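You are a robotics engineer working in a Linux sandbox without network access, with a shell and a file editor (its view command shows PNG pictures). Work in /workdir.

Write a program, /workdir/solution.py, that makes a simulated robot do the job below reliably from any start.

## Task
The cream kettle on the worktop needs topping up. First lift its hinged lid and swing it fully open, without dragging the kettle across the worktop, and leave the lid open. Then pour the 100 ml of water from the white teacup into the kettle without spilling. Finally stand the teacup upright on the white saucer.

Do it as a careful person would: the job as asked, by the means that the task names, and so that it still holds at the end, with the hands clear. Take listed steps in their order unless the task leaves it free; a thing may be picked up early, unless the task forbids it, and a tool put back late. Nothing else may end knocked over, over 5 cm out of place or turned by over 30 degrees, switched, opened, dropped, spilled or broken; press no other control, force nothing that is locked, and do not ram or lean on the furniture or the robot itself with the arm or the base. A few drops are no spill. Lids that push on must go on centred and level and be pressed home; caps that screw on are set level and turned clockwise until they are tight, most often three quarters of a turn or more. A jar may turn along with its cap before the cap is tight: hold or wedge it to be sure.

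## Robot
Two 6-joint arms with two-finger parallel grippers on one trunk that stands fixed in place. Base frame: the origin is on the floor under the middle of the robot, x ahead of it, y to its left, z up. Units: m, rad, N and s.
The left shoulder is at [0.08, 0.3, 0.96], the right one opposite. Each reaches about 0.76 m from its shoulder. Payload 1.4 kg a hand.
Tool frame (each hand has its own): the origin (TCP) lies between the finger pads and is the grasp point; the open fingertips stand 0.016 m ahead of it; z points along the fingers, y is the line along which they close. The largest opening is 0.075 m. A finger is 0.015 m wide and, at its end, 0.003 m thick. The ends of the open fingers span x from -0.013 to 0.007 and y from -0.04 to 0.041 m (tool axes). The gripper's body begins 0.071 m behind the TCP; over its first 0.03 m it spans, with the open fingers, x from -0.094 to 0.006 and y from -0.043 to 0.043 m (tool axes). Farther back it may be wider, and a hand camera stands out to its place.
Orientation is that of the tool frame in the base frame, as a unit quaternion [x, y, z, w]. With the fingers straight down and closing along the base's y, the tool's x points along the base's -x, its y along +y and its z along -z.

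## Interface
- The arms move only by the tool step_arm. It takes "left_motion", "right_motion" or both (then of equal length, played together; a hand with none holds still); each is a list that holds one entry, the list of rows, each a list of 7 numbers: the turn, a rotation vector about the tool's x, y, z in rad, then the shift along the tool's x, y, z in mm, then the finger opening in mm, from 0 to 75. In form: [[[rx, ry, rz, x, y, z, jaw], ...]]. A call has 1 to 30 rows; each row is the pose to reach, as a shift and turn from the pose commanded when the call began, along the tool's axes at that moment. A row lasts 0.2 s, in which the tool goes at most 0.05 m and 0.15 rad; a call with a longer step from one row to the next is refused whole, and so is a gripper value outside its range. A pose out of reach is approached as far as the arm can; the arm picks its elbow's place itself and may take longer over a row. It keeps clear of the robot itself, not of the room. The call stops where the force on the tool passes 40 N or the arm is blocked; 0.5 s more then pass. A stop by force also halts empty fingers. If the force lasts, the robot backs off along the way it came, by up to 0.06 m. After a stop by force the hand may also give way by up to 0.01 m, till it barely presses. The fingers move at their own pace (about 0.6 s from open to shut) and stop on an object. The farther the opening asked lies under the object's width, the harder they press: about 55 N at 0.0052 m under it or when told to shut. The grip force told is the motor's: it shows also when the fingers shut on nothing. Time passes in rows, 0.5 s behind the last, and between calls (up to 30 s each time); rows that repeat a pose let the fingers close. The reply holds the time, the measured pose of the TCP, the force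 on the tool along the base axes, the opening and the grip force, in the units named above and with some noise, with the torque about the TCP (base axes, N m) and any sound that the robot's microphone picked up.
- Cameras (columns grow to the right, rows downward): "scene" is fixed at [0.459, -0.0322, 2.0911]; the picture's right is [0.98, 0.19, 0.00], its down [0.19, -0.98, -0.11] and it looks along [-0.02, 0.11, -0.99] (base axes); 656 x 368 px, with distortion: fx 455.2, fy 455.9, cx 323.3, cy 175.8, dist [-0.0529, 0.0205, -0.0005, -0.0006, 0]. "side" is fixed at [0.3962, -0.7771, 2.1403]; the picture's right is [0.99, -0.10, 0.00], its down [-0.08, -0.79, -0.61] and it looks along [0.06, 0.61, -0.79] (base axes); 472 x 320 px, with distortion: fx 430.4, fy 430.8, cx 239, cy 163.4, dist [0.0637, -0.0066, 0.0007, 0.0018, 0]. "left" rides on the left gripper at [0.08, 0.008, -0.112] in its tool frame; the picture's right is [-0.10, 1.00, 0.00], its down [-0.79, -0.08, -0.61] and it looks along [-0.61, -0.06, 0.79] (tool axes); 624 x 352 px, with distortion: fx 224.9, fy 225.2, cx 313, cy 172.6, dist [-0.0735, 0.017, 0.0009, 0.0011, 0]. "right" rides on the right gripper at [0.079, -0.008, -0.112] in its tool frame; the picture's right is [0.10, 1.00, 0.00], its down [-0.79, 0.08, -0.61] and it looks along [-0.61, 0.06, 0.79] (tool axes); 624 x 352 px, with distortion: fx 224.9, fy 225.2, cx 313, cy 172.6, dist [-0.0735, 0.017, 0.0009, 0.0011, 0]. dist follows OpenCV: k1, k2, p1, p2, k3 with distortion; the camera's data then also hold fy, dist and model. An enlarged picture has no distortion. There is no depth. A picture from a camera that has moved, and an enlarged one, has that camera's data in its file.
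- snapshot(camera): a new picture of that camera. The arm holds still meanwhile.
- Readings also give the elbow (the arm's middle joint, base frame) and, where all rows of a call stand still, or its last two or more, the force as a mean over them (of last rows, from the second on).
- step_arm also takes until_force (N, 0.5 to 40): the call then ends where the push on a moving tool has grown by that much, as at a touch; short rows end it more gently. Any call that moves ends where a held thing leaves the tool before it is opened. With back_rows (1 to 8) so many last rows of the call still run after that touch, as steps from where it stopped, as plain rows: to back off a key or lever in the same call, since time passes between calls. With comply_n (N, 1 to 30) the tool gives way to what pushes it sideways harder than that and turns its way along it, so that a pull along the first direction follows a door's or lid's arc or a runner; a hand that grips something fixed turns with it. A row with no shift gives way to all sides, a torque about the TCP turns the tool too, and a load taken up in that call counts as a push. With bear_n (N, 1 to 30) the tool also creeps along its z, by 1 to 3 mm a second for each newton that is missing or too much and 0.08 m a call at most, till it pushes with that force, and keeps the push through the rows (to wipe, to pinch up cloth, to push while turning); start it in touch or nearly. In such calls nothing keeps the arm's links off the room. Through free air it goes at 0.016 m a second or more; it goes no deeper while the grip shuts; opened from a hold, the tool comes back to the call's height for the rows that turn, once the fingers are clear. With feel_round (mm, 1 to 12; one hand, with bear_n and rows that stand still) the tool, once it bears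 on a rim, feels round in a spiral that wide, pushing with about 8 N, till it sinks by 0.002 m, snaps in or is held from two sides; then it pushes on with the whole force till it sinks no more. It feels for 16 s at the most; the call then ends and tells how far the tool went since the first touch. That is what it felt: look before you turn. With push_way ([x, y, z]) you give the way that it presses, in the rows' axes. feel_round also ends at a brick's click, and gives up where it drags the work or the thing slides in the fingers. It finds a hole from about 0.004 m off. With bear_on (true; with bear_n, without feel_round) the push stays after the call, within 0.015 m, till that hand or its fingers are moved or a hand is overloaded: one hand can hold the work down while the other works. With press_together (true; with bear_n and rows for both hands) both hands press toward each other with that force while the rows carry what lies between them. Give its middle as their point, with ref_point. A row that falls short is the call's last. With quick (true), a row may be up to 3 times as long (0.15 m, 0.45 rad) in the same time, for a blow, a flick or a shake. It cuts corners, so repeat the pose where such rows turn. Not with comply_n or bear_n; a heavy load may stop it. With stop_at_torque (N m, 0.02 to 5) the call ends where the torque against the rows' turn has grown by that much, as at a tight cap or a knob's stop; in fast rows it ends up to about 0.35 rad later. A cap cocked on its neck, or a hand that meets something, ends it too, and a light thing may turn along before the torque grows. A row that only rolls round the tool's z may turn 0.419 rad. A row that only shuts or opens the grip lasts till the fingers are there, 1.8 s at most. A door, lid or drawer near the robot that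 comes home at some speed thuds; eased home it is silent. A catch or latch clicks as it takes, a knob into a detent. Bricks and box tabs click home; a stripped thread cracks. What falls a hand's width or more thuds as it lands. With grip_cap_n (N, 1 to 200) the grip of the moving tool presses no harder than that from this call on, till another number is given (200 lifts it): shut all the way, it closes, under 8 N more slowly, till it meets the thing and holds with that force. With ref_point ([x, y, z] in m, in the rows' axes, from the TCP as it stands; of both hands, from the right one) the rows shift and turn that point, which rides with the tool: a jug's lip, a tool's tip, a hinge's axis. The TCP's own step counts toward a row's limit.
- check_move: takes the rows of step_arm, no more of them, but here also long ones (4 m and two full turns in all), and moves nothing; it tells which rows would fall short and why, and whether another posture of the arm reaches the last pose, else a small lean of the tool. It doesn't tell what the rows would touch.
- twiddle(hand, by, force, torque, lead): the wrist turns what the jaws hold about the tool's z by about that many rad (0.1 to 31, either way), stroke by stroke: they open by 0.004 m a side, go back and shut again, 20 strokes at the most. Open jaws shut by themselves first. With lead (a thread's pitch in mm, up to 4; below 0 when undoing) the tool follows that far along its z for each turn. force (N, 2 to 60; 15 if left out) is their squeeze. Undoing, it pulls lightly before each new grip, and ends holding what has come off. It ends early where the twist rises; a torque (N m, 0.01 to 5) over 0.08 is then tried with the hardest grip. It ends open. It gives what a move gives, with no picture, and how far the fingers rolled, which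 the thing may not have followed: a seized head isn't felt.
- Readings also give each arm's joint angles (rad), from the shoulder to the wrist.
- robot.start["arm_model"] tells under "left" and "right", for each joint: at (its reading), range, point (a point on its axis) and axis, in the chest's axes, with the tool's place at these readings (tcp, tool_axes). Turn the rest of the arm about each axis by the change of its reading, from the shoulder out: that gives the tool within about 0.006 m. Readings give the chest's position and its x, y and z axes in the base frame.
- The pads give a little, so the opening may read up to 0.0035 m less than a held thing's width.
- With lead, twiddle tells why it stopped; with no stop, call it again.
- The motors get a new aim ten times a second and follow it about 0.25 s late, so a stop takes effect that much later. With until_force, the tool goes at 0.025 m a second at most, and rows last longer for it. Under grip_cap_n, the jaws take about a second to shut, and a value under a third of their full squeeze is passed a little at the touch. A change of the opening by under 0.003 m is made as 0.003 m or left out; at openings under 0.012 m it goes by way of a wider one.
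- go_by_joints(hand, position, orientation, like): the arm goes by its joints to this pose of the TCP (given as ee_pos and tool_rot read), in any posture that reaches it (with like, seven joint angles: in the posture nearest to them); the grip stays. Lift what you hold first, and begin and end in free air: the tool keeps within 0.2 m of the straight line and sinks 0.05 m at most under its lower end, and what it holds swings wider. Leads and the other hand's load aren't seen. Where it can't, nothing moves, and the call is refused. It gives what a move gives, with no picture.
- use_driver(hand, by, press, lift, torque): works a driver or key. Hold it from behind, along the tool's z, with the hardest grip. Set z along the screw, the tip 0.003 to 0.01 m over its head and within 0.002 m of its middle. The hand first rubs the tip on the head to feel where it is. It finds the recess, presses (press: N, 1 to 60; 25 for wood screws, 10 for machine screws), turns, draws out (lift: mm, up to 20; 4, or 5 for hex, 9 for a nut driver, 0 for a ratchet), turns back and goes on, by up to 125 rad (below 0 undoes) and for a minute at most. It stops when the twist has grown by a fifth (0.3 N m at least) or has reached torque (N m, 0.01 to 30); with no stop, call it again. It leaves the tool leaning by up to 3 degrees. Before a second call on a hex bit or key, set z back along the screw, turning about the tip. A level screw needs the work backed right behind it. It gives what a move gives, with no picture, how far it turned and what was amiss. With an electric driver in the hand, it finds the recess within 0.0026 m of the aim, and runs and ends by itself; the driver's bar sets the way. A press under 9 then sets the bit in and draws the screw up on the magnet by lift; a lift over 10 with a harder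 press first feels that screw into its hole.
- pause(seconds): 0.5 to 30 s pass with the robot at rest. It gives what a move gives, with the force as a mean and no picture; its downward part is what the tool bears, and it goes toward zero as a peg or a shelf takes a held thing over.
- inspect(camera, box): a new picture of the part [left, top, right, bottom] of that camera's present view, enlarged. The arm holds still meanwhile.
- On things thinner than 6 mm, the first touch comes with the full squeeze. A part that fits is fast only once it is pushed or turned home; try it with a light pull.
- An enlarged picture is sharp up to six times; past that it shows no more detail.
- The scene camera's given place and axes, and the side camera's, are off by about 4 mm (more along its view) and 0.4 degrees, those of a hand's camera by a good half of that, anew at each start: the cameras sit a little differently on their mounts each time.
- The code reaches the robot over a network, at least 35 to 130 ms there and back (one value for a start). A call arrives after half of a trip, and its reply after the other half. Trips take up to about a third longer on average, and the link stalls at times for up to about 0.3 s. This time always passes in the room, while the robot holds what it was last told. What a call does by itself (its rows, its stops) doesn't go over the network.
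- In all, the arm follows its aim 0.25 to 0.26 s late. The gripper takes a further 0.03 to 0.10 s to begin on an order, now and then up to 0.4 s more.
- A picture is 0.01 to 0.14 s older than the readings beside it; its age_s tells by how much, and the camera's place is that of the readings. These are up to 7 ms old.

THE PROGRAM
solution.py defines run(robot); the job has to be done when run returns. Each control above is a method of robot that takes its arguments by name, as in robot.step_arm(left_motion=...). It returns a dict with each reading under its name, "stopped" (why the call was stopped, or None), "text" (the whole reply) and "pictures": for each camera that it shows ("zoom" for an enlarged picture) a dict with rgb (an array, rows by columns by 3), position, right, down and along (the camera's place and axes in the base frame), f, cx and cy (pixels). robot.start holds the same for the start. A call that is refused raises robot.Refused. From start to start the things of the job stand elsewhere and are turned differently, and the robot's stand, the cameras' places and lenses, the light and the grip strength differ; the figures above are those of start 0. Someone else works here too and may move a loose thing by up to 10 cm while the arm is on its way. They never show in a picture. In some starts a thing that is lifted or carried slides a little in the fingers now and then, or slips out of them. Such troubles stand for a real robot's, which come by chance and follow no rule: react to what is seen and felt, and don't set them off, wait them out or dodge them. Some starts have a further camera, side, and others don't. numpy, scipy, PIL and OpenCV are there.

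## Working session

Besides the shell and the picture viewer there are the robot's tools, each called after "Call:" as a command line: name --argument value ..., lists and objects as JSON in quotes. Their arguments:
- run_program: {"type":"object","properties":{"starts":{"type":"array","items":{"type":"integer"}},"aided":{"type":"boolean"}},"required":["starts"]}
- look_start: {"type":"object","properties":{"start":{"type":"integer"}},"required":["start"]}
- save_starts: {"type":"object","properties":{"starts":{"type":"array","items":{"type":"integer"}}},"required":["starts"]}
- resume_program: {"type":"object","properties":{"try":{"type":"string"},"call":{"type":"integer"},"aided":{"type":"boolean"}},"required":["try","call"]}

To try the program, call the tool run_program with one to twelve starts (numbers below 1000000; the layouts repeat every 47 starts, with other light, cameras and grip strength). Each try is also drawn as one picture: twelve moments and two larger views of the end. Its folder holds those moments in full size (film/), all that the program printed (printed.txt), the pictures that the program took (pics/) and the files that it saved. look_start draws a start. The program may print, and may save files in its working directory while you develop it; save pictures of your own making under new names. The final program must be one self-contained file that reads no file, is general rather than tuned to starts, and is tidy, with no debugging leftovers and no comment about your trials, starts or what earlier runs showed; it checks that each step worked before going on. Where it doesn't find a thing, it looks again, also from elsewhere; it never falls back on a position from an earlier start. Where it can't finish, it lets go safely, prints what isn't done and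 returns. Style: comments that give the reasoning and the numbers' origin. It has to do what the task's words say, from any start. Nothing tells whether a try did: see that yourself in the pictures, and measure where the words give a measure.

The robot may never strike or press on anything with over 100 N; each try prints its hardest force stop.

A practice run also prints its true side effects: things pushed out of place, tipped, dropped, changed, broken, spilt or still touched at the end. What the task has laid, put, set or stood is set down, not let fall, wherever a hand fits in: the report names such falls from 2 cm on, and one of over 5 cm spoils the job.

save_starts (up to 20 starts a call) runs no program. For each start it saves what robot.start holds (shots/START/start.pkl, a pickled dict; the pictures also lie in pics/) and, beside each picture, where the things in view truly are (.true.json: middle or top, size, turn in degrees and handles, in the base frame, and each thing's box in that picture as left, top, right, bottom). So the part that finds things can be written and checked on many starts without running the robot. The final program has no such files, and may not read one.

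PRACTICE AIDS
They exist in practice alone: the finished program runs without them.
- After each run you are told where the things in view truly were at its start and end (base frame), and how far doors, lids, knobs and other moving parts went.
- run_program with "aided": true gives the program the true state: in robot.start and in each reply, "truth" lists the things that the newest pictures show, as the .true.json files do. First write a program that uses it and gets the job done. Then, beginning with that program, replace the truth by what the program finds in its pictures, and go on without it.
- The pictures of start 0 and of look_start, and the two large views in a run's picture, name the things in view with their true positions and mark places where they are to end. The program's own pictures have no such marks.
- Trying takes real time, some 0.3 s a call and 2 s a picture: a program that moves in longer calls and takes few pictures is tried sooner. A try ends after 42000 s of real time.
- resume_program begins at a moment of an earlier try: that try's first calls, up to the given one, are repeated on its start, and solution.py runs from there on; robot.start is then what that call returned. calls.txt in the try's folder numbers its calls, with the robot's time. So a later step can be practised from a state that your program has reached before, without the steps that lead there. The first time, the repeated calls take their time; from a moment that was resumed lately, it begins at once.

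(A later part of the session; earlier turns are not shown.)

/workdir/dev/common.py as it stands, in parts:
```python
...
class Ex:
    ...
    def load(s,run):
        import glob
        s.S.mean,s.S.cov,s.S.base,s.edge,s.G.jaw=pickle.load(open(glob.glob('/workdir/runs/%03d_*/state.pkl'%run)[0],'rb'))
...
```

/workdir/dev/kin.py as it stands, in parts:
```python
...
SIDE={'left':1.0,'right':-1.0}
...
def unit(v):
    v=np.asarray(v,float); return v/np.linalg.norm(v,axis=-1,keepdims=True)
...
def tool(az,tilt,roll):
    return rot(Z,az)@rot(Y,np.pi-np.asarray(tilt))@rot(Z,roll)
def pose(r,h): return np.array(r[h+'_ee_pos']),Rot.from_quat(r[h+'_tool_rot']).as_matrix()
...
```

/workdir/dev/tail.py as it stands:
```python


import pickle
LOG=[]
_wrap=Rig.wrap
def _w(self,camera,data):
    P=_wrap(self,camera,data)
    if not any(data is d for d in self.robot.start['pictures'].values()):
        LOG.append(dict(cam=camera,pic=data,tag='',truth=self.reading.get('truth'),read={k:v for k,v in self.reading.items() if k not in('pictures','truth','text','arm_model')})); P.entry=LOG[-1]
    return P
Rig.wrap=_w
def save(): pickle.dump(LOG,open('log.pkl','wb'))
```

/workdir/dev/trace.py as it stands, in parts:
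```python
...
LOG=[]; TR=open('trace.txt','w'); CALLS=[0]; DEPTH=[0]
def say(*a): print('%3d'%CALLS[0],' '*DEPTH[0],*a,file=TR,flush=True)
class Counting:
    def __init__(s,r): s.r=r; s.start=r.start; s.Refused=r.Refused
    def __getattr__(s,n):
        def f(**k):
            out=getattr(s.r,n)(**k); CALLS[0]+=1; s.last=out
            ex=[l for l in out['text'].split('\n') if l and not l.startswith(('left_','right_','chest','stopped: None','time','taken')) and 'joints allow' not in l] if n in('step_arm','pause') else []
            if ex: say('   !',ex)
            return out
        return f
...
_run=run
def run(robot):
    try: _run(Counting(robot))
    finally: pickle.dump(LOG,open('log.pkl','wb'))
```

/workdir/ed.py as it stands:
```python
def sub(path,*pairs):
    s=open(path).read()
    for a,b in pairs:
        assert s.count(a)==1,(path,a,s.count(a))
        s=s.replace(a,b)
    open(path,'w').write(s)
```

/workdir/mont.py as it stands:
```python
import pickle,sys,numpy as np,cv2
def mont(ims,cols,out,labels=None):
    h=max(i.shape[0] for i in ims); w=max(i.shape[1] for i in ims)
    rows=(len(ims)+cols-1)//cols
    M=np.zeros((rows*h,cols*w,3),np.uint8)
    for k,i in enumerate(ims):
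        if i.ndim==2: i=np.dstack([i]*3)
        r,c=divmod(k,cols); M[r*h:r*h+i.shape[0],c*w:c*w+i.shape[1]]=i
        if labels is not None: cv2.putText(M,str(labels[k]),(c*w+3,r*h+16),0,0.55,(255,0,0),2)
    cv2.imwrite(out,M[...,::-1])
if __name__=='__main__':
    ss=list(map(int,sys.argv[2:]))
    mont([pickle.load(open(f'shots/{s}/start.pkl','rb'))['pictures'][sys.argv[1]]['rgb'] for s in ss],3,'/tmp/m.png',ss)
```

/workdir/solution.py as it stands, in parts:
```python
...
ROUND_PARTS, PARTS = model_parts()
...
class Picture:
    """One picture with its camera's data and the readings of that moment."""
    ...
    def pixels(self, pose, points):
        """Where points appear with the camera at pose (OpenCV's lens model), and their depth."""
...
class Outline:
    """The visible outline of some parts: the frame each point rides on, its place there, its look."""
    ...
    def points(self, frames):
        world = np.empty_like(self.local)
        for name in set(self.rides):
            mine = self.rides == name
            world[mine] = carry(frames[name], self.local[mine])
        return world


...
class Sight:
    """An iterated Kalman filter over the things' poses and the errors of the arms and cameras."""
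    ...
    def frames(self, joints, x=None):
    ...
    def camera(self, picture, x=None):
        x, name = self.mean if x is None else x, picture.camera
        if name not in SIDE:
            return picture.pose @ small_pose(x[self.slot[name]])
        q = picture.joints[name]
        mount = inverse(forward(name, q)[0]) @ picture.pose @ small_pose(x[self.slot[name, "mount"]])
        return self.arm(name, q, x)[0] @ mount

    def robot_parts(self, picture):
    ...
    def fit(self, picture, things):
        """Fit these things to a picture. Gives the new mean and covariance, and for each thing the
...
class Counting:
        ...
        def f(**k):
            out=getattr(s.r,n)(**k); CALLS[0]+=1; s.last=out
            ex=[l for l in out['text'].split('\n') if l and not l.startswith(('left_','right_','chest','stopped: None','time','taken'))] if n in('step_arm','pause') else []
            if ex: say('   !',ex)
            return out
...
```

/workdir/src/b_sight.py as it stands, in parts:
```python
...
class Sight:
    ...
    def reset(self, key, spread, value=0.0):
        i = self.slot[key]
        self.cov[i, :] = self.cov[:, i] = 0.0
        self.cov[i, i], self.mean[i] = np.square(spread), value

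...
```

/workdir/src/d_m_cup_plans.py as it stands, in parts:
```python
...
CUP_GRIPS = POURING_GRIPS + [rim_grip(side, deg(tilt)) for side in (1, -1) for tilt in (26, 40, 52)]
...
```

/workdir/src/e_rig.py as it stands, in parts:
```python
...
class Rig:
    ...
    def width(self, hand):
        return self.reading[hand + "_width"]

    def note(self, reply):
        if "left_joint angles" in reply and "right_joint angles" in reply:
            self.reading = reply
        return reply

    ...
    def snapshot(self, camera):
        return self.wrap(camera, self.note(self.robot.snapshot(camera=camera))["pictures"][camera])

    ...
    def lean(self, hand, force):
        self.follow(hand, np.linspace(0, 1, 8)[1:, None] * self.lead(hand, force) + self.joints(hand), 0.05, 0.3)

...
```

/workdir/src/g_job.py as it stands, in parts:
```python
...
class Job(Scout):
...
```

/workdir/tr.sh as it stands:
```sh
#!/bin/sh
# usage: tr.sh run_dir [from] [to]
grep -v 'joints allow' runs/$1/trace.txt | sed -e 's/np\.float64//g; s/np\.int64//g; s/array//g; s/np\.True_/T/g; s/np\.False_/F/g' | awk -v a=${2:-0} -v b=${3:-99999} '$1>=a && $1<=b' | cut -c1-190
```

```bash
cd /workdir && ls runs/035_start33 runs/035_start33/pics | head -30; sed -n '255,264p' runs/035_start33/calls.txt | cut -c1-250; ./tr.sh 035_start33 242 284 | head -50; python - <<'E'
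import pickle
L=pickle.load(open('runs/035_start33/log.pkl','rb'))
print(len(L)); print([(i,l['cam'],l['jaws']['right']) for i,l in enumerate(L)][95:125])
E
```

```text
runs/035_start33:
calls.txt
film
film.png
log.pkl
pics
printed.txt
solution.py
trace.txt

runs/035_start33/pics:
000_left.json
000_left.png
000_right.json
000_right.png
000_scene.json
000_scene.png
000_side.json
000_side.png
007_scene.json
007_scene.png
008_zoom.json
008_zoom.png
009_zoom.json
009_zoom.png
010_scene.json
010_scene.png
011_zoom.json
011_zoom.png
012_zoom.json
255 386.1 s step_arm
256 387.6 s step_arm
257 389.0 s step_arm
258 390.4 s step_arm
259 391.8 s step_arm
260 393.7 s step_arm
261 395.7 s step_arm
262 397.9 s step_arm
263 403.8 s step_arm
264 403.8 s inspect
242    fit 79 side cup 0.43/640 CUP err [-17.   6.  -0.] tilt 0/0
242    = [0.467 0.201 0.91 ] -160
242   take_cup
242    reach right cup
245     fit 80 right cup 0.47/272 kettle 0.96/324 saucer 0.84/100 lid 0.00/0 LID 81.9 [0.579, -0.029, 1.109] CUP err [-17.   6.  -0.] tilt 0/0
247     fit 81 right cup 0.62/232 kettle 0.75/668 saucer 0.00/0 lid 0.97/128 LID 81.9 [0.579, -0.029, 1.109] CUP err [-17.   5.  -0.] tilt 0/0
249     fit 82 right cup 0.60/232 kettle 0.92/576 saucer 0.00/0 lid 1.00/192 LID 81.9 [0.579, -0.029, 1.109] CUP err [-17.   5.  -0.] tilt 0/0
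252     fit 83 right cup 0.48/216 kettle 0.92/512 saucer 0.00/0 lid 1.00/188 LID 81.9 [0.579, -0.029, 1.109] CUP err [-17.   4.  -0.] tilt 0/0
254     fit 84 right cup 0.36/212 kettle 0.93/344 saucer 0.00/0 lid 1.00/88 LID 81.9 [0.579, -0.029, 1.109] CUP err [-17.   4.  -0.] tilt 0/0
259     = [ 0.1  0.7 -3.2]
260    RAISED Setback('the fingers missed the cup')
260   RAISED Setback('the fingers missed the cup')
260  clear_hands
263  pour
263   find kettle
264    fit 85 scene kettle 0.64/1156 lid 0.53/332 LID 81.9 [0.579, -0.029, 1.109]
265    fit 86 side kettle 0.76/852 lid 0.33/160 LID 81.9 [0.579, -0.029, 1.109]
265    = [ 0.525 -0.002  0.91 ] -26
265   find saucer
266    fit 87 scene saucer 1.00/600
267    fit 88 side saucer 0.92/576
267    = [ 0.52  -0.363  0.91 ] -2
267   find cup
268    fit 89 scene cup 0.70/704 CUP err [-17.   5.  -0.] tilt 0/0
269    fit 90 side cup 0.55/632 CUP err [-17.   6.  -0.] tilt 0/0
269    = [0.467 0.202 0.91 ] -158
269   take_cup
269    reach right cup
271     fit 91 right cup 0.00/0 kettle 0.97/280 saucer 0.00/0 lid 0.98/244 LID 81.9 [0.579, -0.029, 1.109] CUP err [-17.   6.  -0.] tilt 0/0
271     fit 91 right cup 0.00/0 CUP err [-17.   6.  -0.] tilt 0/0
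273     fit 92 right cup 0.94/132 kettle 0.89/340 saucer 0.00/0 lid 0.98/232 LID 81.9 [0.579, -0.029, 1.109] CUP err [-18.   6.  -0.] tilt 0/0
275     fit 93 right cup 0.56/216 kettle 0.92/572 saucer 0.00/0 lid 1.00/188 LID 81.9 [0.579, -0.029, 1.109] CUP err [-17.   5.  -0.] tilt 0/0
278     fit 94 right cup 0.41/224 kettle 0.94/476 saucer 0.00/0 lid 1.00/180 LID 81.9 [0.579, -0.029, 1.109] CUP err [-17.   5.  -0.] tilt 0/0
280     fit 95 right cup 0.43/212 kettle 0.95/348 saucer 0.00/0 lid 1.00/88 LID 81.9 [0.579, -0.029, 1.109] CUP err [-17.   5.  -0.] tilt 0/0
282     = [-0.5 -1.  -0.4]
283    RAISED Setback('the fingers missed the cup')
283   RAISED Setback('the fingers missed the cup')
283  clear_hands
140
[(95, 'right', 0.0359), (96, 'scene', 0.0359), (97, 'side', 0.0359), (98, 'scene', 0.0359), (99, 'side', 0.0359), (100, 'scene', 0.0359), (101, 'side', 0.0359), (102, 'right', 0.0359), (103, 'right', 0.0359), (104, 'right', 0.0359), (105, 'right', 0.0359), (106, 'right', 0.0359), (107, 'scene', 0.0359), (108, 'side', 0.0359), (109, 'scene', 0.0359), (110, 'side', 0.0359), (111, 'scene', 0.0359), (112, 'side', 0.0359), (113, 'right', 0.0359), (114, 'right', 0.0359), (115, 'right', 0.0359), (116, 'right', 0.0359), (117, 'right', 0.0359), (118, 'scene', 0.0359), (119, 'side', 0.0359), (120, 'scene', 0.0359), (121, 'side', 0.0359), (122, 'scene', 0.0359), (123, 'side', 0.0359), (124, 'right', 0.0359)]
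```

```bash
cd /workdir && cat > show.py <<'E'
"""show.py RUN i j k ... : pictures of the log with the outline as fitted from the logged state."""
import sys,pickle,cv2,numpy as np
import solution as S
from mont import mont
def load(run): return pickle.load(open(f'runs/{run}/log.pkl','rb'))
def restore(e):
    s=S.Sight(); m,c,b,h,sa=e['state']; s.mean,s.cov,s.base,s.holder,s.seen_at=m.copy(),c.copy(),dict(b),h,dict(sa)
    d=dict(e['pic']); d['rgb']=cv2.imdecode(d['rgb'],1)
    return s,S.Picture(e['cam'],d,e['joints'],e['jaws']),d['rgb']
def draw(s,P,rgb,things=None,fit=True,scale=1):
    things=things or list(s.base)
    im=cv2.resize(rgb,None,fx=scale,fy=scale,interpolation=cv2.INTER_CUBIC)
    x=s.fit(P,things)[0] if fit else s.mean
    fr=s.frames(P.joints,x); cam=s.camera(P,x)
    o=S.Outline(P,cam,fr,[p for t in things for p in S.PARTS[t]],s.robot_parts(P))
    if len(o.local):
        for u in P.pixels(cam,o.points(fr))[0]: cv2.circle(im,tuple(np.round((u+.5)*scale-.5).astype(int).tolist()),1,(255,0,0),-1)
    return im
if __name__=='__main__':
    L=load(sys.argv[1]); ids=[int(a) for a in sys.argv[2:] if not a.startswith('-')]
    ims=[]
    for i in ids:
        s,P,rgb=restore(L[i]); ims.append(rgb if '-raw' in sys.argv else draw(s,P,rgb,fit='-nofit' not in sys.argv))
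    mont(ims,2 if len(ids)<=6 else 3,'/tmp/m.png',ids)
E
python show.py 035_start33 89 90 93 95; python - <<'E'
import pickle
L=pickle.load(open('/workdir/runs/035_start33/log.pkl','rb'))
for i in (6,70,78,89):
    print(i,[t for t in L[i]['truth'] if t['name']=='teacup'])
E
```

```text
6 [{'name': 'teacup', 'centre': [0.469, 0.263, 0.941], 'size': [0.112, 0.086, 0.062], 'yaw': -171.0, 'tilt': 0, 'foot_top_z': [0.91, 0.972], 'handles': [[0.417, 0.255, 0.95]]}]
70 [{'name': 'teacup', 'centre': [0.472, 0.268, 0.981], 'size': [0.112, 0.086, 0.062], 'yaw': -175.0, 'tilt': 1, 'foot_top_z': [0.949, 1.014], 'handles': [[0.419, 0.263, 0.99]]}]
78 [{'name': 'teacup', 'centre': [0.472, 0.191, 0.941], 'size': [0.112, 0.086, 0.062], 'yaw': -55.0, 'tilt': 0, 'foot_top_z': [0.91, 0.972], 'handles': [[0.502, 0.148, 0.95]]}]
89 [{'name': 'teacup', 'centre': [0.472, 0.191, 0.941], 'size': [0.112, 0.086, 0.062], 'yaw': -55.0, 'tilt': 0, 'foot_top_z': [0.91, 0.972], 'handles': [[0.502, 0.148, 0.95]]}]Traceback (most recent call last):
  File "/workdir/show.py", line 23, in <module>
    s,P,rgb=restore(L[i]); ims.append(rgb if '-raw' in sys.argv else draw(s,P,rgb,fit='-nofit' not in sys.argv))
                                                                     ~~~~^^^^^^^^^^^^^^^^^^^^^^^^^^^^^^^^^^^^^^
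  File "/workdir/show.py", line 13, in draw
    x=s.fit(P,things)[0] if fit else s.mean
      ~~~~~^^^^^^^^^^
  File "/workdir/solution.py", line 1842, in _f
    say('fit',P.idx,P.camera,' '.join('%s %.2f/%d'%(k,*v) for k,v in r[2].items())+ex); return r
              ^^^^^
AttributeError: 'Picture' object has no attribute 'idx'
```

View /tmp/m.png

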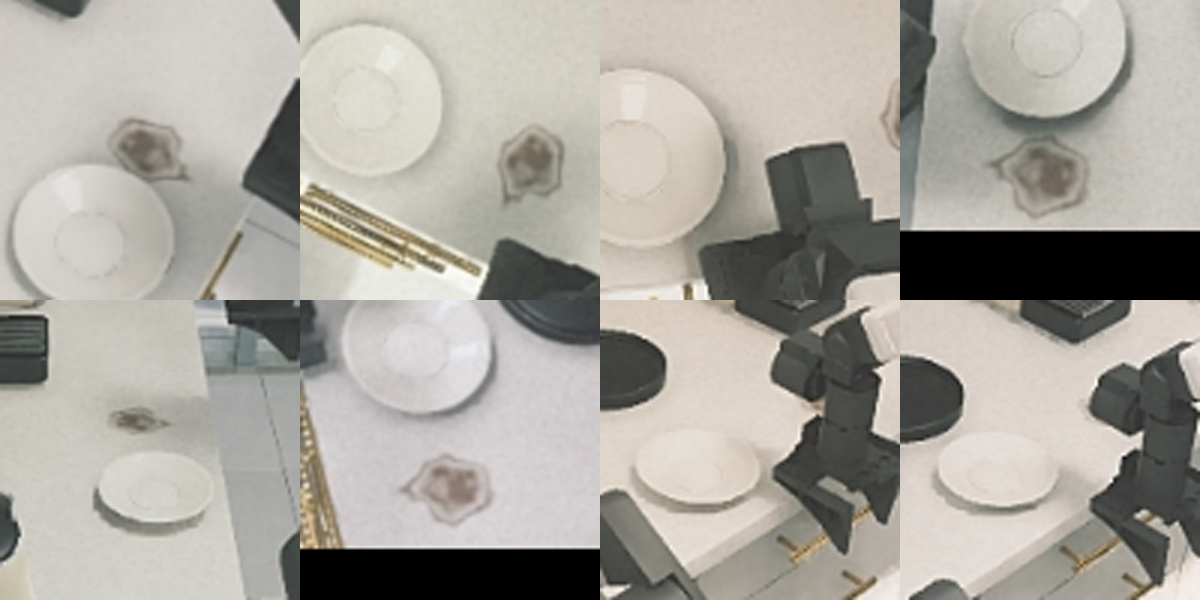

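```bash
cd /workdir && cat > mk.sh <<'E'
cat src/[a-y]_*.py > core.py; cp core.py solution.py; for f in "$@"; do cat dev/$f.py >> solution.py; done; python -m py_compile solution.py && python -c "import core"
E
sh mk.sh trace spy; sed -i 's/import solution as S/import core as S/' show.py; grep -l "solution" *.py; cat lib.py | head -40; ./tr.sh 035_start33 0 20; python show.py 035_start33 7 8 89 90 93 95
```

```text
import glob,pickle
for _f in sorted(glob.glob('/workdir/src/[a-y]_*.py')): exec(compile(open(_f).read(),_f,'exec'))
from mont import mont
def loadr(n,s): return pickle.load(open(f'/workdir/runs/{n:03d}_start{s}/log.pkl','rb'))
def mkpic(e):
    r=e['read']; P=Picture(e['cam'],e['pic'],{h:np.delete(r[h+'_joint angles'],2) for h in SIDE},{h:r[h+'_width'] for h in SIDE}); P.rgb=e['pic']['rgb']; return P
def truth_frames(s):
    from tab import truth
    t=truth(s%47); k=t['kettle lid']; yaw=np.arctan2(-k['axis'][0],k['axis'][1]); yaw=deg(t['kettle']['yaw'])
    K=standing(*k['centre'][:2],yaw); cy=deg(t['teacup']['yaw']); c=np.array(t['teacup']['centre'])-0.013*heading(cy)
    return {'kettle':K,'lid':K,'cup':standing(c[0],c[1],cy),'saucer':standing(*t['saucer']['centre'][:2])}
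def draw(P,cam,frames,o,s=1,ok=None):
    im=cv2.resize(P.rgb,None,fx=s,fy=s,interpolation=cv2.INTER_CUBIC) if s!=1 else P.rgb.copy()
    uv=P.pixels(cam,o.points(frames))[0]
    for i,(u,v) in enumerate(uv):
        c=(255,0,0) if ok is not None and not ok[i] else (0,200,0)
        x,y=int(round((u+.5)*s-.5)),int(round((v+.5)*s-.5))
        if 0<=x<im.shape[1]-1 and 0<=y<im.shape[0]-1: im[y:y+(2 if s>1 else 1),x:x+2]=c
    return im
  0  survey
  4   find kettle
  6    fit 1 scene kettle 0.88/1072 lid 0.96/304 LID -0.0 [0.589, -0.02, 1.109]
  7    fit 2 side kettle 0.89/892 lid 0.95/232 LID -0.0 [0.589, -0.02, 1.109]
  7    = [ 0.53  -0.002  0.91 ] -21
  7   find saucer
  9    fit 4 scene saucer 1.00/600
 10    fit 5 side saucer 0.91/568
 10    = [ 0.518 -0.365  0.91 ] -1
 10   find cup
 12    fit 7 scene cup 0.79/600 CUP err [16. 11. -0.] tilt 0/0
 13    fit 8 side cup 0.50/604 CUP err [15. 14. -0.] tilt 0/0
 13    = [0.481 0.264 0.91 ] 79
 16   fit 10 left kettle 0.96/376 saucer 0.96/100 cup 0.69/204 lid 1.00/128 LID -0.0 [0.589, -0.02, 1.109] CUP err [15. 14. -0.] tilt 0/0
 18   fit 11 left kettle 0.99/296 saucer 0.78/128 cup 0.41/296 lid 1.00/72 LID -0.0 [0.589, -0.02, 1.109] CUP err [15. 14. -0.] tilt 0/0
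```

View /tmp/m.png

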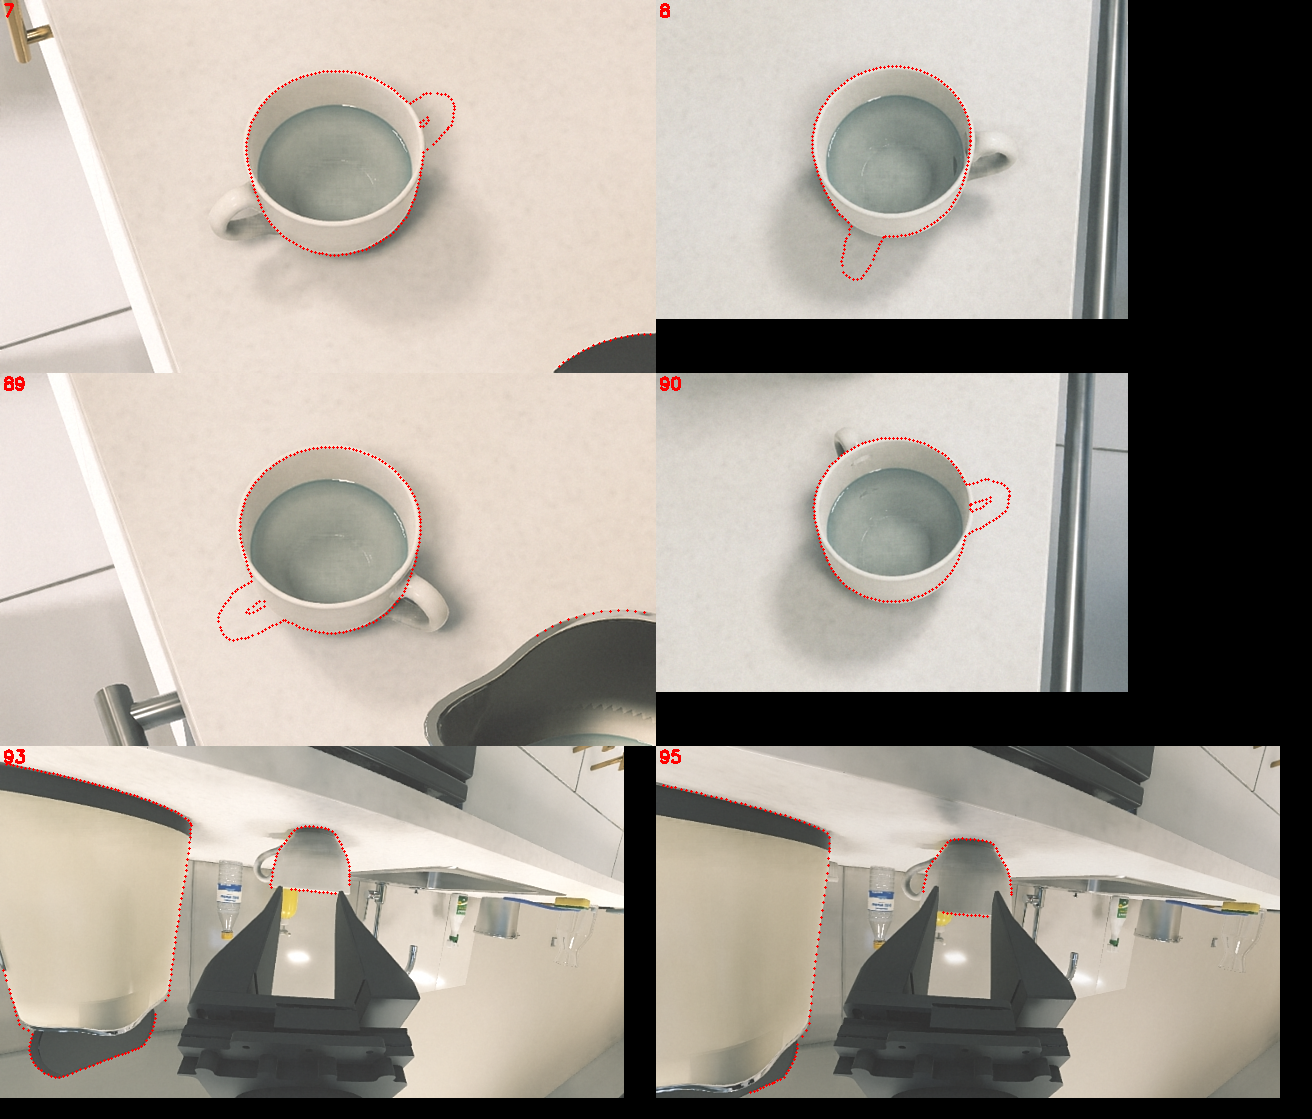

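```bash
cd /workdir && grep -l comply dev/*.py; grep -h "click\|thud\|sound\|heard" runs/035_start*/trace.txt | cut -c1-200 | head; ./tr.sh 035_start33 55 80 | grep fit | head -3; cat dev/ex9.py | head -30
```

```text
 78    fit 28 scene kettle 0.51/1184 lid 0.04/316 LID 2.9 [0.584, -0.03, 1.109]
 79    fit 29 side kettle 0.64/840 lid 0.05/148 LID 2.9 [0.584, -0.03, 1.109]
 80    fit 30 scene kettle 0.76/1080 lid 0.62/308 LID 2.9 [0.584, -0.03, 1.109]
def run(robot):
  try:
    E=Ex(robot); G=E.G; G.jaw={'left':0.0,'right':0.0}
    print(E.lead('left',np.r_[-6*Z,0,0,0])); E.tr('press','left'); h='right'
    K=standing(0.535,0.001,deg(-21)); T0=G.tool(h); K=shift(T0[:3,3]-carry(K,KNOB[None])[0])@K; g=inverse(K)@T0
    q0=G.joints(h); print(q0)
    for k,d in enumerate([0.03]+[0.012]*3):
        T=G.tool(h); G.send(h,np.array([shift([0,0,d*min(1,(j+1)/3)])@T for j in range(3)]),T)
        a=E.tr(k,h); print(G.joints(h)-q0)
    cmd=shift([0,0,.066])@T0
    for b in (8,8,16,28,40,52,64,72,78,82,86):
        new=K@lid_swing(deg(b))@g
        st=G.send(h,between(cmd,new,6)[1:],cmd); cmd=G.tool(h) if st else new
        a=E.tr((b,np.round(1000*(cmd[:3,3]-G.tool(h)[:3,3])).tolist()),h); print(solve(h,cmd)[0]-G.joints(h),solve(h,cmd)[1])
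        if G.width(h)<0.01: break
    G.snapshot('side')
    G.set_jaw(h,0.045); E.tr('let go',h); G.note(robot.pause(seconds=4)); E.tr('p',h); G.snapshot('side')
  finally: save()
```

```bash
cd /workdir && mkdir -p dev/old && mv dev/ex*.py dev/common.py dev/tail.py dev/kin.py dev/old/ && python - <<'E'
from ed import sub
sub('dev/trace.py',
("            out=getattr(s.r,n)(**k); CALLS[0]+=1; s.last=out\n","            keep_state(); out=getattr(s.r,n)(**k); CALLS[0]+=1; s.last=out\n"),
("class Counting:","""STATES={}; JOB=[None]; LASTS=[None]
def keep_state():
    j=JOB[0]
    if j is None: return
    S=j.sight; d={k:v for k,v in j.__dict__.items() if k not in('robot','reading','sight','grip')}
    d['grip']=j.grip and [i for i,g in enumerate(CUP_GRIPS) if g is j.grip][0]
    b=pickle.dumps((d,(S.mean,S.cov,S.base,S.holder,S.seen_at)))
    if b!=LASTS[0]: STATES[CALLS[0]]=LASTS[0]=b
_init=Job.__init__
def _i(self,robot): _init(self,robot); JOB[0]=self
Job.__init__=_i
class Counting:"""),
("    finally: pickle.dump(LOG,open('log.pkl','wb'))","    finally: pickle.dump(LOG,open('log.pkl','wb')); pickle.dump(STATES,open('states.pkl','wb'))"),
("    try: _run(Counting(robot))","    try: (experiment if 'experiment' in globals() else _run)(Counting(robot))"),
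)
E
cat > resume.py <<'E'
"""resume.py RUN CALL : writes dev/state.py with the job's state after that call."""
import sys,pickle,os,base64,zlib,json,numpy as np
run,call=sys.argv[1],int(sys.argv[2])
if os.path.exists(f'runs/{run}/states.pkl'):
    S=pickle.load(open(f'runs/{run}/states.pkl','rb')); b=S[max(k for k in S if k<=call)]
else:
    L=pickle.load(open(f'runs/{run}/log.pkl','rb')); b=pickle.dumps((eval(sys.argv[4]),L[int(sys.argv[3])]['state']))
cams={}
for c in('scene','side'):
    f=f'runs/{run}/pics/000_{c}.json'
    if os.path.exists(f):
        import cv2
        cams[c]=(json.load(open(f)),cv2.imread(f[:-4]+'png').shape)
open('dev/state.py','w').write('''
import base64,zlib
STATE=%r
CAMS=%r
CALLS[0]=%d
def revive(robot):
    d,s=pickle.loads(zlib.decompress(base64.b64decode(STATE)))
    robot.start=dict(robot.start); robot.start['pictures']={c:dict(j,rgb=np.full(sh,128,np.uint8)) for c,(j,sh) in CAMS.items()}
    job=Job(robot); S=job.sight; S.mean,S.cov,S.base,S.holder,S.seen_at=s
    job.__dict__.update(d)
    if job.grip is not None: job.grip=CUP_GRIPS[job.grip]
    return job
'''%(base64.b64encode(zlib.compress(b)).decode(),cams,call))
E
cat runs/035_start33/pics/000_scene.json | head -c 700; echo; python resume.py 035_start33 57 28 "dict(jaw={'left':0.0,'right':0.0},edge=0.38)"
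cat > dev/exlib.py <<'E'

def truth(job):
    r=job.note(job.robot.snapshot(camera='scene')); T={t['name']:t for t in r['truth']}
    l,k=T.get('kettle lid',{}),T.get('kettle',{})
    return 'lid %s piv %s tilt %s yaw %s'%(l.get('now'),l.get('pivot'),k.get('tilt'),k.get('yaw'))
def status(job,tag,T0):
    K=job.sight.pose('kettle')[:3,:3]
    print(tag,*['%s d%s F%s'%(h[0],np.round(1000*K.T@(job.tool(h)-T0[h])[:3,3]).astype(int),np.round(K.T@job.reading[h+'_contact_force']).astype(int)) for h in SIDE],'w%.0f'%(1000*max(job.width(h) for h in SIDE)),truth(job))
E
cat > dev/ex.py <<'E'

def experiment(robot):
    job=revive(robot); T0={h:job.tool(h) for h in SIDE}; hand='right'
    job.sight.reset('lid',1e-3,0.0)
    status(job,'start',T0)
    job.lean('left',-8*Z); status(job,'press',T0)
    K=job.sight.pose('kettle')
    for k in range(14):
        job.lean(hand,(3.0 if k==0 else 1.0)*unit(K[:3,:3]@[0.15,0,1])); status(job,k+3,T0)
        if job.tool(hand)[2,3]-T0[hand][2,3]>0.008: break
E
sh mk.sh trace state exlib ex
```

```text
{"position": [0.288, -0.3612, 2.0245], "right": [0.9451, -0.3267, 0.0], "down": [-0.3073, -0.889, -0.3395], "along": [0.1109, 0.3208, -0.9406], "f": 373.2, "cx": 323.3, "cy": 175.8, "fy": 373.8, "dist": [-0.0529, 0.0205, -0.0005, -0.0006, 0], "model": "radial", "age_s": 0.123}
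```

Call:
resume_program --try "035_start33" --call 57 --aided true

```text
start 33: the program crashed; ended at 89 s after 2 calls; force stops 0; side effects: kettle lid is still touched; picture: runs/036_start33/film.png
truly, at the start (base frame, m): kettle lid middle [0.535, 0.001, 1.109], turned to -0.0 degrees (shut 0.0, open 82.0); teacup middle [0.469, 0.263, 0.941], turned -171.0 degrees; kettle middle [0.561, -0.009, 1.008], turned -21.0 degrees; saucer middle [0.519, -0.363, 0.92], turned 1.0 degrees; dishwasher start button middle [0.4, -0.17, 0.771], slid to -0.0 (shut 0.0, open 0.002); dishwasher power button middle [0.4, 0.17, 0.771], slid to -0.0 (shut 0.0, open 0.002); dishwasher program dial middle [0.391, 0.11, 0.777], turned to 0.0 degrees (shut 0.0, open 240.0); kettle switch middle [0.548, -0.108, 0.932], turned to -0.0 degrees (shut 0.0, open 14.0); top right waiters' station drawer middle [0.626, -0.472, 0.788], slid to 0.0 (shut 0.0, open 0.475); kettle base middle [0.728, -0.304, 0.921], turned -90.0 degrees; second right waiters' station drawer middle [0.626, -0.472, 0.642], slid to 0.0 (shut 0.0, open 0.475)
truly, at the end (base frame, m): kettle lid middle [0.536, 0.001, 1.109], turned to -0.0 degrees (shut 0.0, open 82.0); teacup middle [0.469, 0.263, 0.941], turned -171.0 degrees; kettle middle [0.561, -0.009, 1.008], turned -21.0 degrees; saucer middle [0.519, -0.363, 0.92], turned 1.0 degrees; dishwasher program dial middle [0.391, 0.11, 0.777], turned to 0.0 degrees (shut 0.0, open 240.0); dishwasher power button middle [0.4, 0.17, 0.771], slid to -0.0 (shut 0.0, open 0.002); dishwasher start button middle [0.4, -0.17, 0.771], slid to -0.0 (shut 0.0, open 0.002); lid middle [0.898, 0.15, 1.12], turned -90.0 degrees; kettle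 base middle [0.728, -0.304, 0.921], turned -90.0 degrees; water bottle middle [0.898, 0.15, 1.016], turned -90.0 degrees; ramekin middle [0.908, 0.0, 0.933], turned 180.0 degrees; dishwasher tablet middle [0.908, 0.014, 0.925], turned 180.0 degrees; dishwasher tablet middle [0.908, -0.014, 0.925], turned 180.0 degrees
truly, parts that move: kettle lid turns from 0 (shut) to 82 (open) degrees: -0 at the start, -0 to -0 on the way, -0 at the end; dishwasher start button slides from 0 (shut) to 2 (open) mm: -0 at the start, -0 to -0 on the way, -0 at the end; dishwasher power button slides from 0 (shut) to 2 (open) mm: -0 at the start, -0 to -0 on the way, -0 at the end; dishwasher program dial turns from 0 (shut) to 240 (open) degrees: 0 at the start, 0 to 0 on the way, 0 at the end; kettle switch turns from 0 (shut) to 14 (open) degrees: -0 at the start, -0 to -0 on the way, 0 at the end; top right waiters' station drawer slides from 0 (shut) to 475 (open) mm: 0 at the start, 0 to 0 on the way, 0 at the end; second right waiters' station drawer slides from 0 (shut) to 475 (open) mm: 0 at the start, 0 to 0 on the way, 0 at the end; washing-up liquid's pump slides from 0 (shut) to 15 (open) mm: -0 at the start, -0 to -0 on the way, -0 at the end
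start l d[0 0 0] F[-3  2  2] r d[0 0 0] F[-5 -4  0] w23 lid 0.0 piv [0.589, -0.02, 1.109] tilt 0 yaw -21.0
Traceback (most recent call last):
  File "solution.py", line 1890, in run
    try: (experiment if 'experiment' in globals() else _run)(Counting(robot))
         ~~~~~~~~~~~~~~~~~~~~~~~~~~~~~~~~~~~~~~~~~~~~~~~~~~~^^^^^^^^^^^^^^^^^
  File "solution.py", line 1917, in experiment
    job.lean('left',-8*Z); status(job,'press',T0)
    ~~~~~~~~^^^^^^^^^^^^^
  File "solution.py", line 1882, in _l
    def _l(s,h,f): a=s.tool(h); _lean(s,h,f); say('lean',h,f,np.round(1000*(s.tool(h)-a)[:3,3],1))
                                ~~~~~^^^^^^^
  File "solution.py", line 1308, in lean
    self.follow(hand, np.linspace(0, 1, 8)[1:, None] * self.lead(hand, force) + self.joints(hand), 0.05, 0.3)
    ~~~~~~~~~~~^^^^^^^^^^^^^^^^^^^^^^^^^^^^^^^^^^^^^^^^^^^^^^^^^^^^^^^^^^^^^^^^^^^^^^^^^^^^^^^^^^^^^^^^^^^^^^
  File "solution.py", line 1277, in follow
    self.send({hand: (rows, origin)})
    ~~~~~~~~~^^^^^^^^^^^^^^^^^^^^^^^^
  File "solution.py", line 1261, in send
    raise Setback("the arm stopped (%s)" % stopped)
<run_path>.Setback: the arm stopped (stopped in row 11 (left hand): the arm was blocked; the commanded pose is now the measured one)
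```

```bash
cd /workdir && sed -i "s/job.lean('left',-8\*Z)/job.lean('left',-4*Z)/" dev/ex.py && python - <<'E'
from ed import sub
sub('dev/trace.py',("    finally: pickle.dump(LOG","    except Setback as e: print('SETBACK',e)\n    finally: pickle.dump(LOG"))
E
sh mk.sh trace state exlib ex
```

```text
(no output)
```

Call:
resume_program --try "035_start33" --call 57 --aided true

```text
start 33: the program ran to its end; ended at 105 s after 24 calls; force stops 0; side effects: kettle lid is still touched; picture: runs/037_start33/film.png
truly, at the start (base frame, m): kettle lid middle [0.535, 0.001, 1.109], turned to -0.0 degrees (shut 0.0, open 82.0); teacup middle [0.469, 0.263, 0.941], turned -171.0 degrees; kettle middle [0.561, -0.009, 1.008], turned -21.0 degrees; saucer middle [0.519, -0.363, 0.92], turned 1.0 degrees; dishwasher start button middle [0.4, -0.17, 0.771], slid to -0.0 (shut 0.0, open 0.002); dishwasher power button middle [0.4, 0.17, 0.771], slid to -0.0 (shut 0.0, open 0.002); dishwasher program dial middle [0.391, 0.11, 0.777], turned to 0.0 degrees (shut 0.0, open 240.0); kettle switch middle [0.548, -0.108, 0.932], turned to -0.0 degrees (shut 0.0, open 14.0); top right waiters' station drawer middle [0.626, -0.472, 0.788], slid to 0.0 (shut 0.0, open 0.475); kettle base middle [0.728, -0.304, 0.921], turned -90.0 degrees; second right waiters' station drawer middle [0.626, -0.472, 0.642], slid to 0.0 (shut 0.0, open 0.475)
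truly, at the end (base frame, m): kettle lid middle [0.536, 0.001, 1.109], turned to 0.0 degrees (shut 0.0, open 82.0); teacup middle [0.469, 0.263, 0.941], turned -171.0 degrees; kettle middle [0.562, -0.01, 1.008], turned -21.0 degrees; saucer middle [0.519, -0.363, 0.92], turned 1.0 degrees; lid middle [0.898, 0.15, 1.12], turned -90.0 degrees; kettle base middle [0.728, -0.304, 0.921], turned -90.0 degrees; water bottle middle [0.898, 0.15, 1.016], turned -90.0 degrees; ramekin middle [0.908, 0.0, 0.933], turned 180.0 degrees; dishwasher tablet middle [0.908, 0.014, 0.925], turned 180.0 degrees; dishwasher tablet middle [0.908, -0.014, 0.925], turned 180.0 degrees
truly, parts that move: kettle lid turns from 0 (shut) to 82 (open) degrees: -0 at the start, -0 to 0.1 on the way, 0 at the end; dishwasher start button slides from 0 (shut) to 2 (open) mm: -0 at the start, -0 to -0 on the way, -0 at the end; dishwasher power button slides from 0 (shut) to 2 (open) mm: -0 at the start, -0 to -0 on the way, -0 at the end; dishwasher program dial turns from 0 (shut) to 240 (open) degrees: 0 at the start, 0 to 0 on the way, 0 at the end; kettle switch turns from 0 (shut) to 14 (open) degrees: -0 at the start, -0 to -0 on the way, -0 at the end; top right waiters' station drawer slides from 0 (shut) to 475 (open) mm: 0 at the start, 0 to 0 on the way, 0 at the end; second right waiters' station drawer slides from 0 (shut) to 475 (open) mm: 0 at the start, 0 to 0 on the way, 0 at the end
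start l d[0 0 0] F[-3  2  2] r d[0 0 0] F[-5 -4  0] w23 lid 0.0 piv [0.589, -0.02, 1.109] tilt 0 yaw -21.0
press l d[ 0  0 -2] F[-2 -2 10] r d[ 0  0 -1] F[-3 -4  0] w23 lid 0.0 piv [0.589, -0.02, 1.109] tilt 0 yaw -21.0
3 l d[ 0  0 -2] F[-1 -1  9] r d[ 1 -1  1] F[-1 -2  0] w23 lid 0.0 piv [0.589, -0.02, 1.109] tilt 0 yaw -21.0
4 l d[ 0  0 -2] F[ 0 -1 10] r d[ 1 -1  1] F[-3 -3 -3] w23 lid 0.0 piv [0.589, -0.02, 1.109] tilt 0 yaw -21.0
5 l d[ 0  0 -3] F[-1 -1 10] r d[ 2 -1  1] F[-3 -2 -3] w23 lid 0.1 piv [0.589, -0.02, 1.109] tilt 0 yaw -21.0
6 l d[ 0  0 -3] F[-1  0  8] r d[ 2 -1  2] F[-4 -4 -7] w23 lid 0.1 piv [0.589, -0.02, 1.109] tilt 0 yaw -21.0
7 l d[ 0  0 -3] F[-2  0  9] r d[ 2 -1  2] F[-4 -3 -7] w23 lid 0.1 piv [0.589, -0.02, 1.109] tilt 0 yaw -21.0
8 l d[ 0  0 -3] F[-1 -1 10] r d[ 2 -1  3] F[-1 -2 -5] w23 lid 0.1 piv [0.589, -0.02, 1.109] tilt 0 yaw -21.0
9 l d[ 0  0 -3] F[ 0 -1  9] r d[ 2 -2  3] F[-1  0 -6] w23 lid 0.1 piv [0.589, -0.02, 1.109] tilt 0 yaw -21.0
10 l d[ 0  0 -2] F[0 0 9] r d[ 2 -1  3] F[ 2  1 -5] w23 lid 0.1 piv [0.59, -0.02, 1.109] tilt 0 yaw -21.0
11 l d[ 0  0 -2] F[0 0 9] r d[ 3 -1  3] F[ 4  3 -4] w23 lid 0.1 piv [0.59, -0.02, 1.109] tilt 0 yaw -21.0
12 l d[ 0  0 -2] F[-1  0  9] r d[ 2 -1  4] F[  3   2 -10] w23 lid 0.1 piv [0.59, -0.02, 1.109] tilt 0 yaw -21.0
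SETBACK the arm stopped (stopped in row 4 (right hand): the arm was blocked; the commanded pose is now the measured one)
```

```bash
cd /workdir && ls runs | tr '\n' ' '; for r in runs/02*_start33 runs/03[0-4]*_start33; do echo "== $r $(wc -l < $r/printed.txt)"; done 2>/dev/null
```

```text
004_start0 005_start0 006_start1 006_start10 007_start0 008_start10 009_start10 010_start10 011_start10 012_start10 013_start10 014_start10 015_start10 016_start10 017_start10 018_start10 019_start13 019_start2 019_start24 019_start30 020_start33 021_start33 022_start33 023_start33 024_start33 025_start33 026_start33 027_start33 028_start33 029_start33 030_start33 031_start33 032_start33 033_start33 034_start33 035_start1 035_start33 036_start33 037_start33 == runs/020_start33 4
== runs/021_start33 8
== runs/022_start33 13
== runs/023_start33 45
== runs/024_start33 35
== runs/025_start33 16
== runs/026_start33 10
== runs/027_start33 13
== runs/028_start33 24
== runs/029_start33 23
== runs/030_start33 2
== runs/031_start33 2
== runs/032_start33 13
== runs/033_start33 1
== runs/034_start33 1
```

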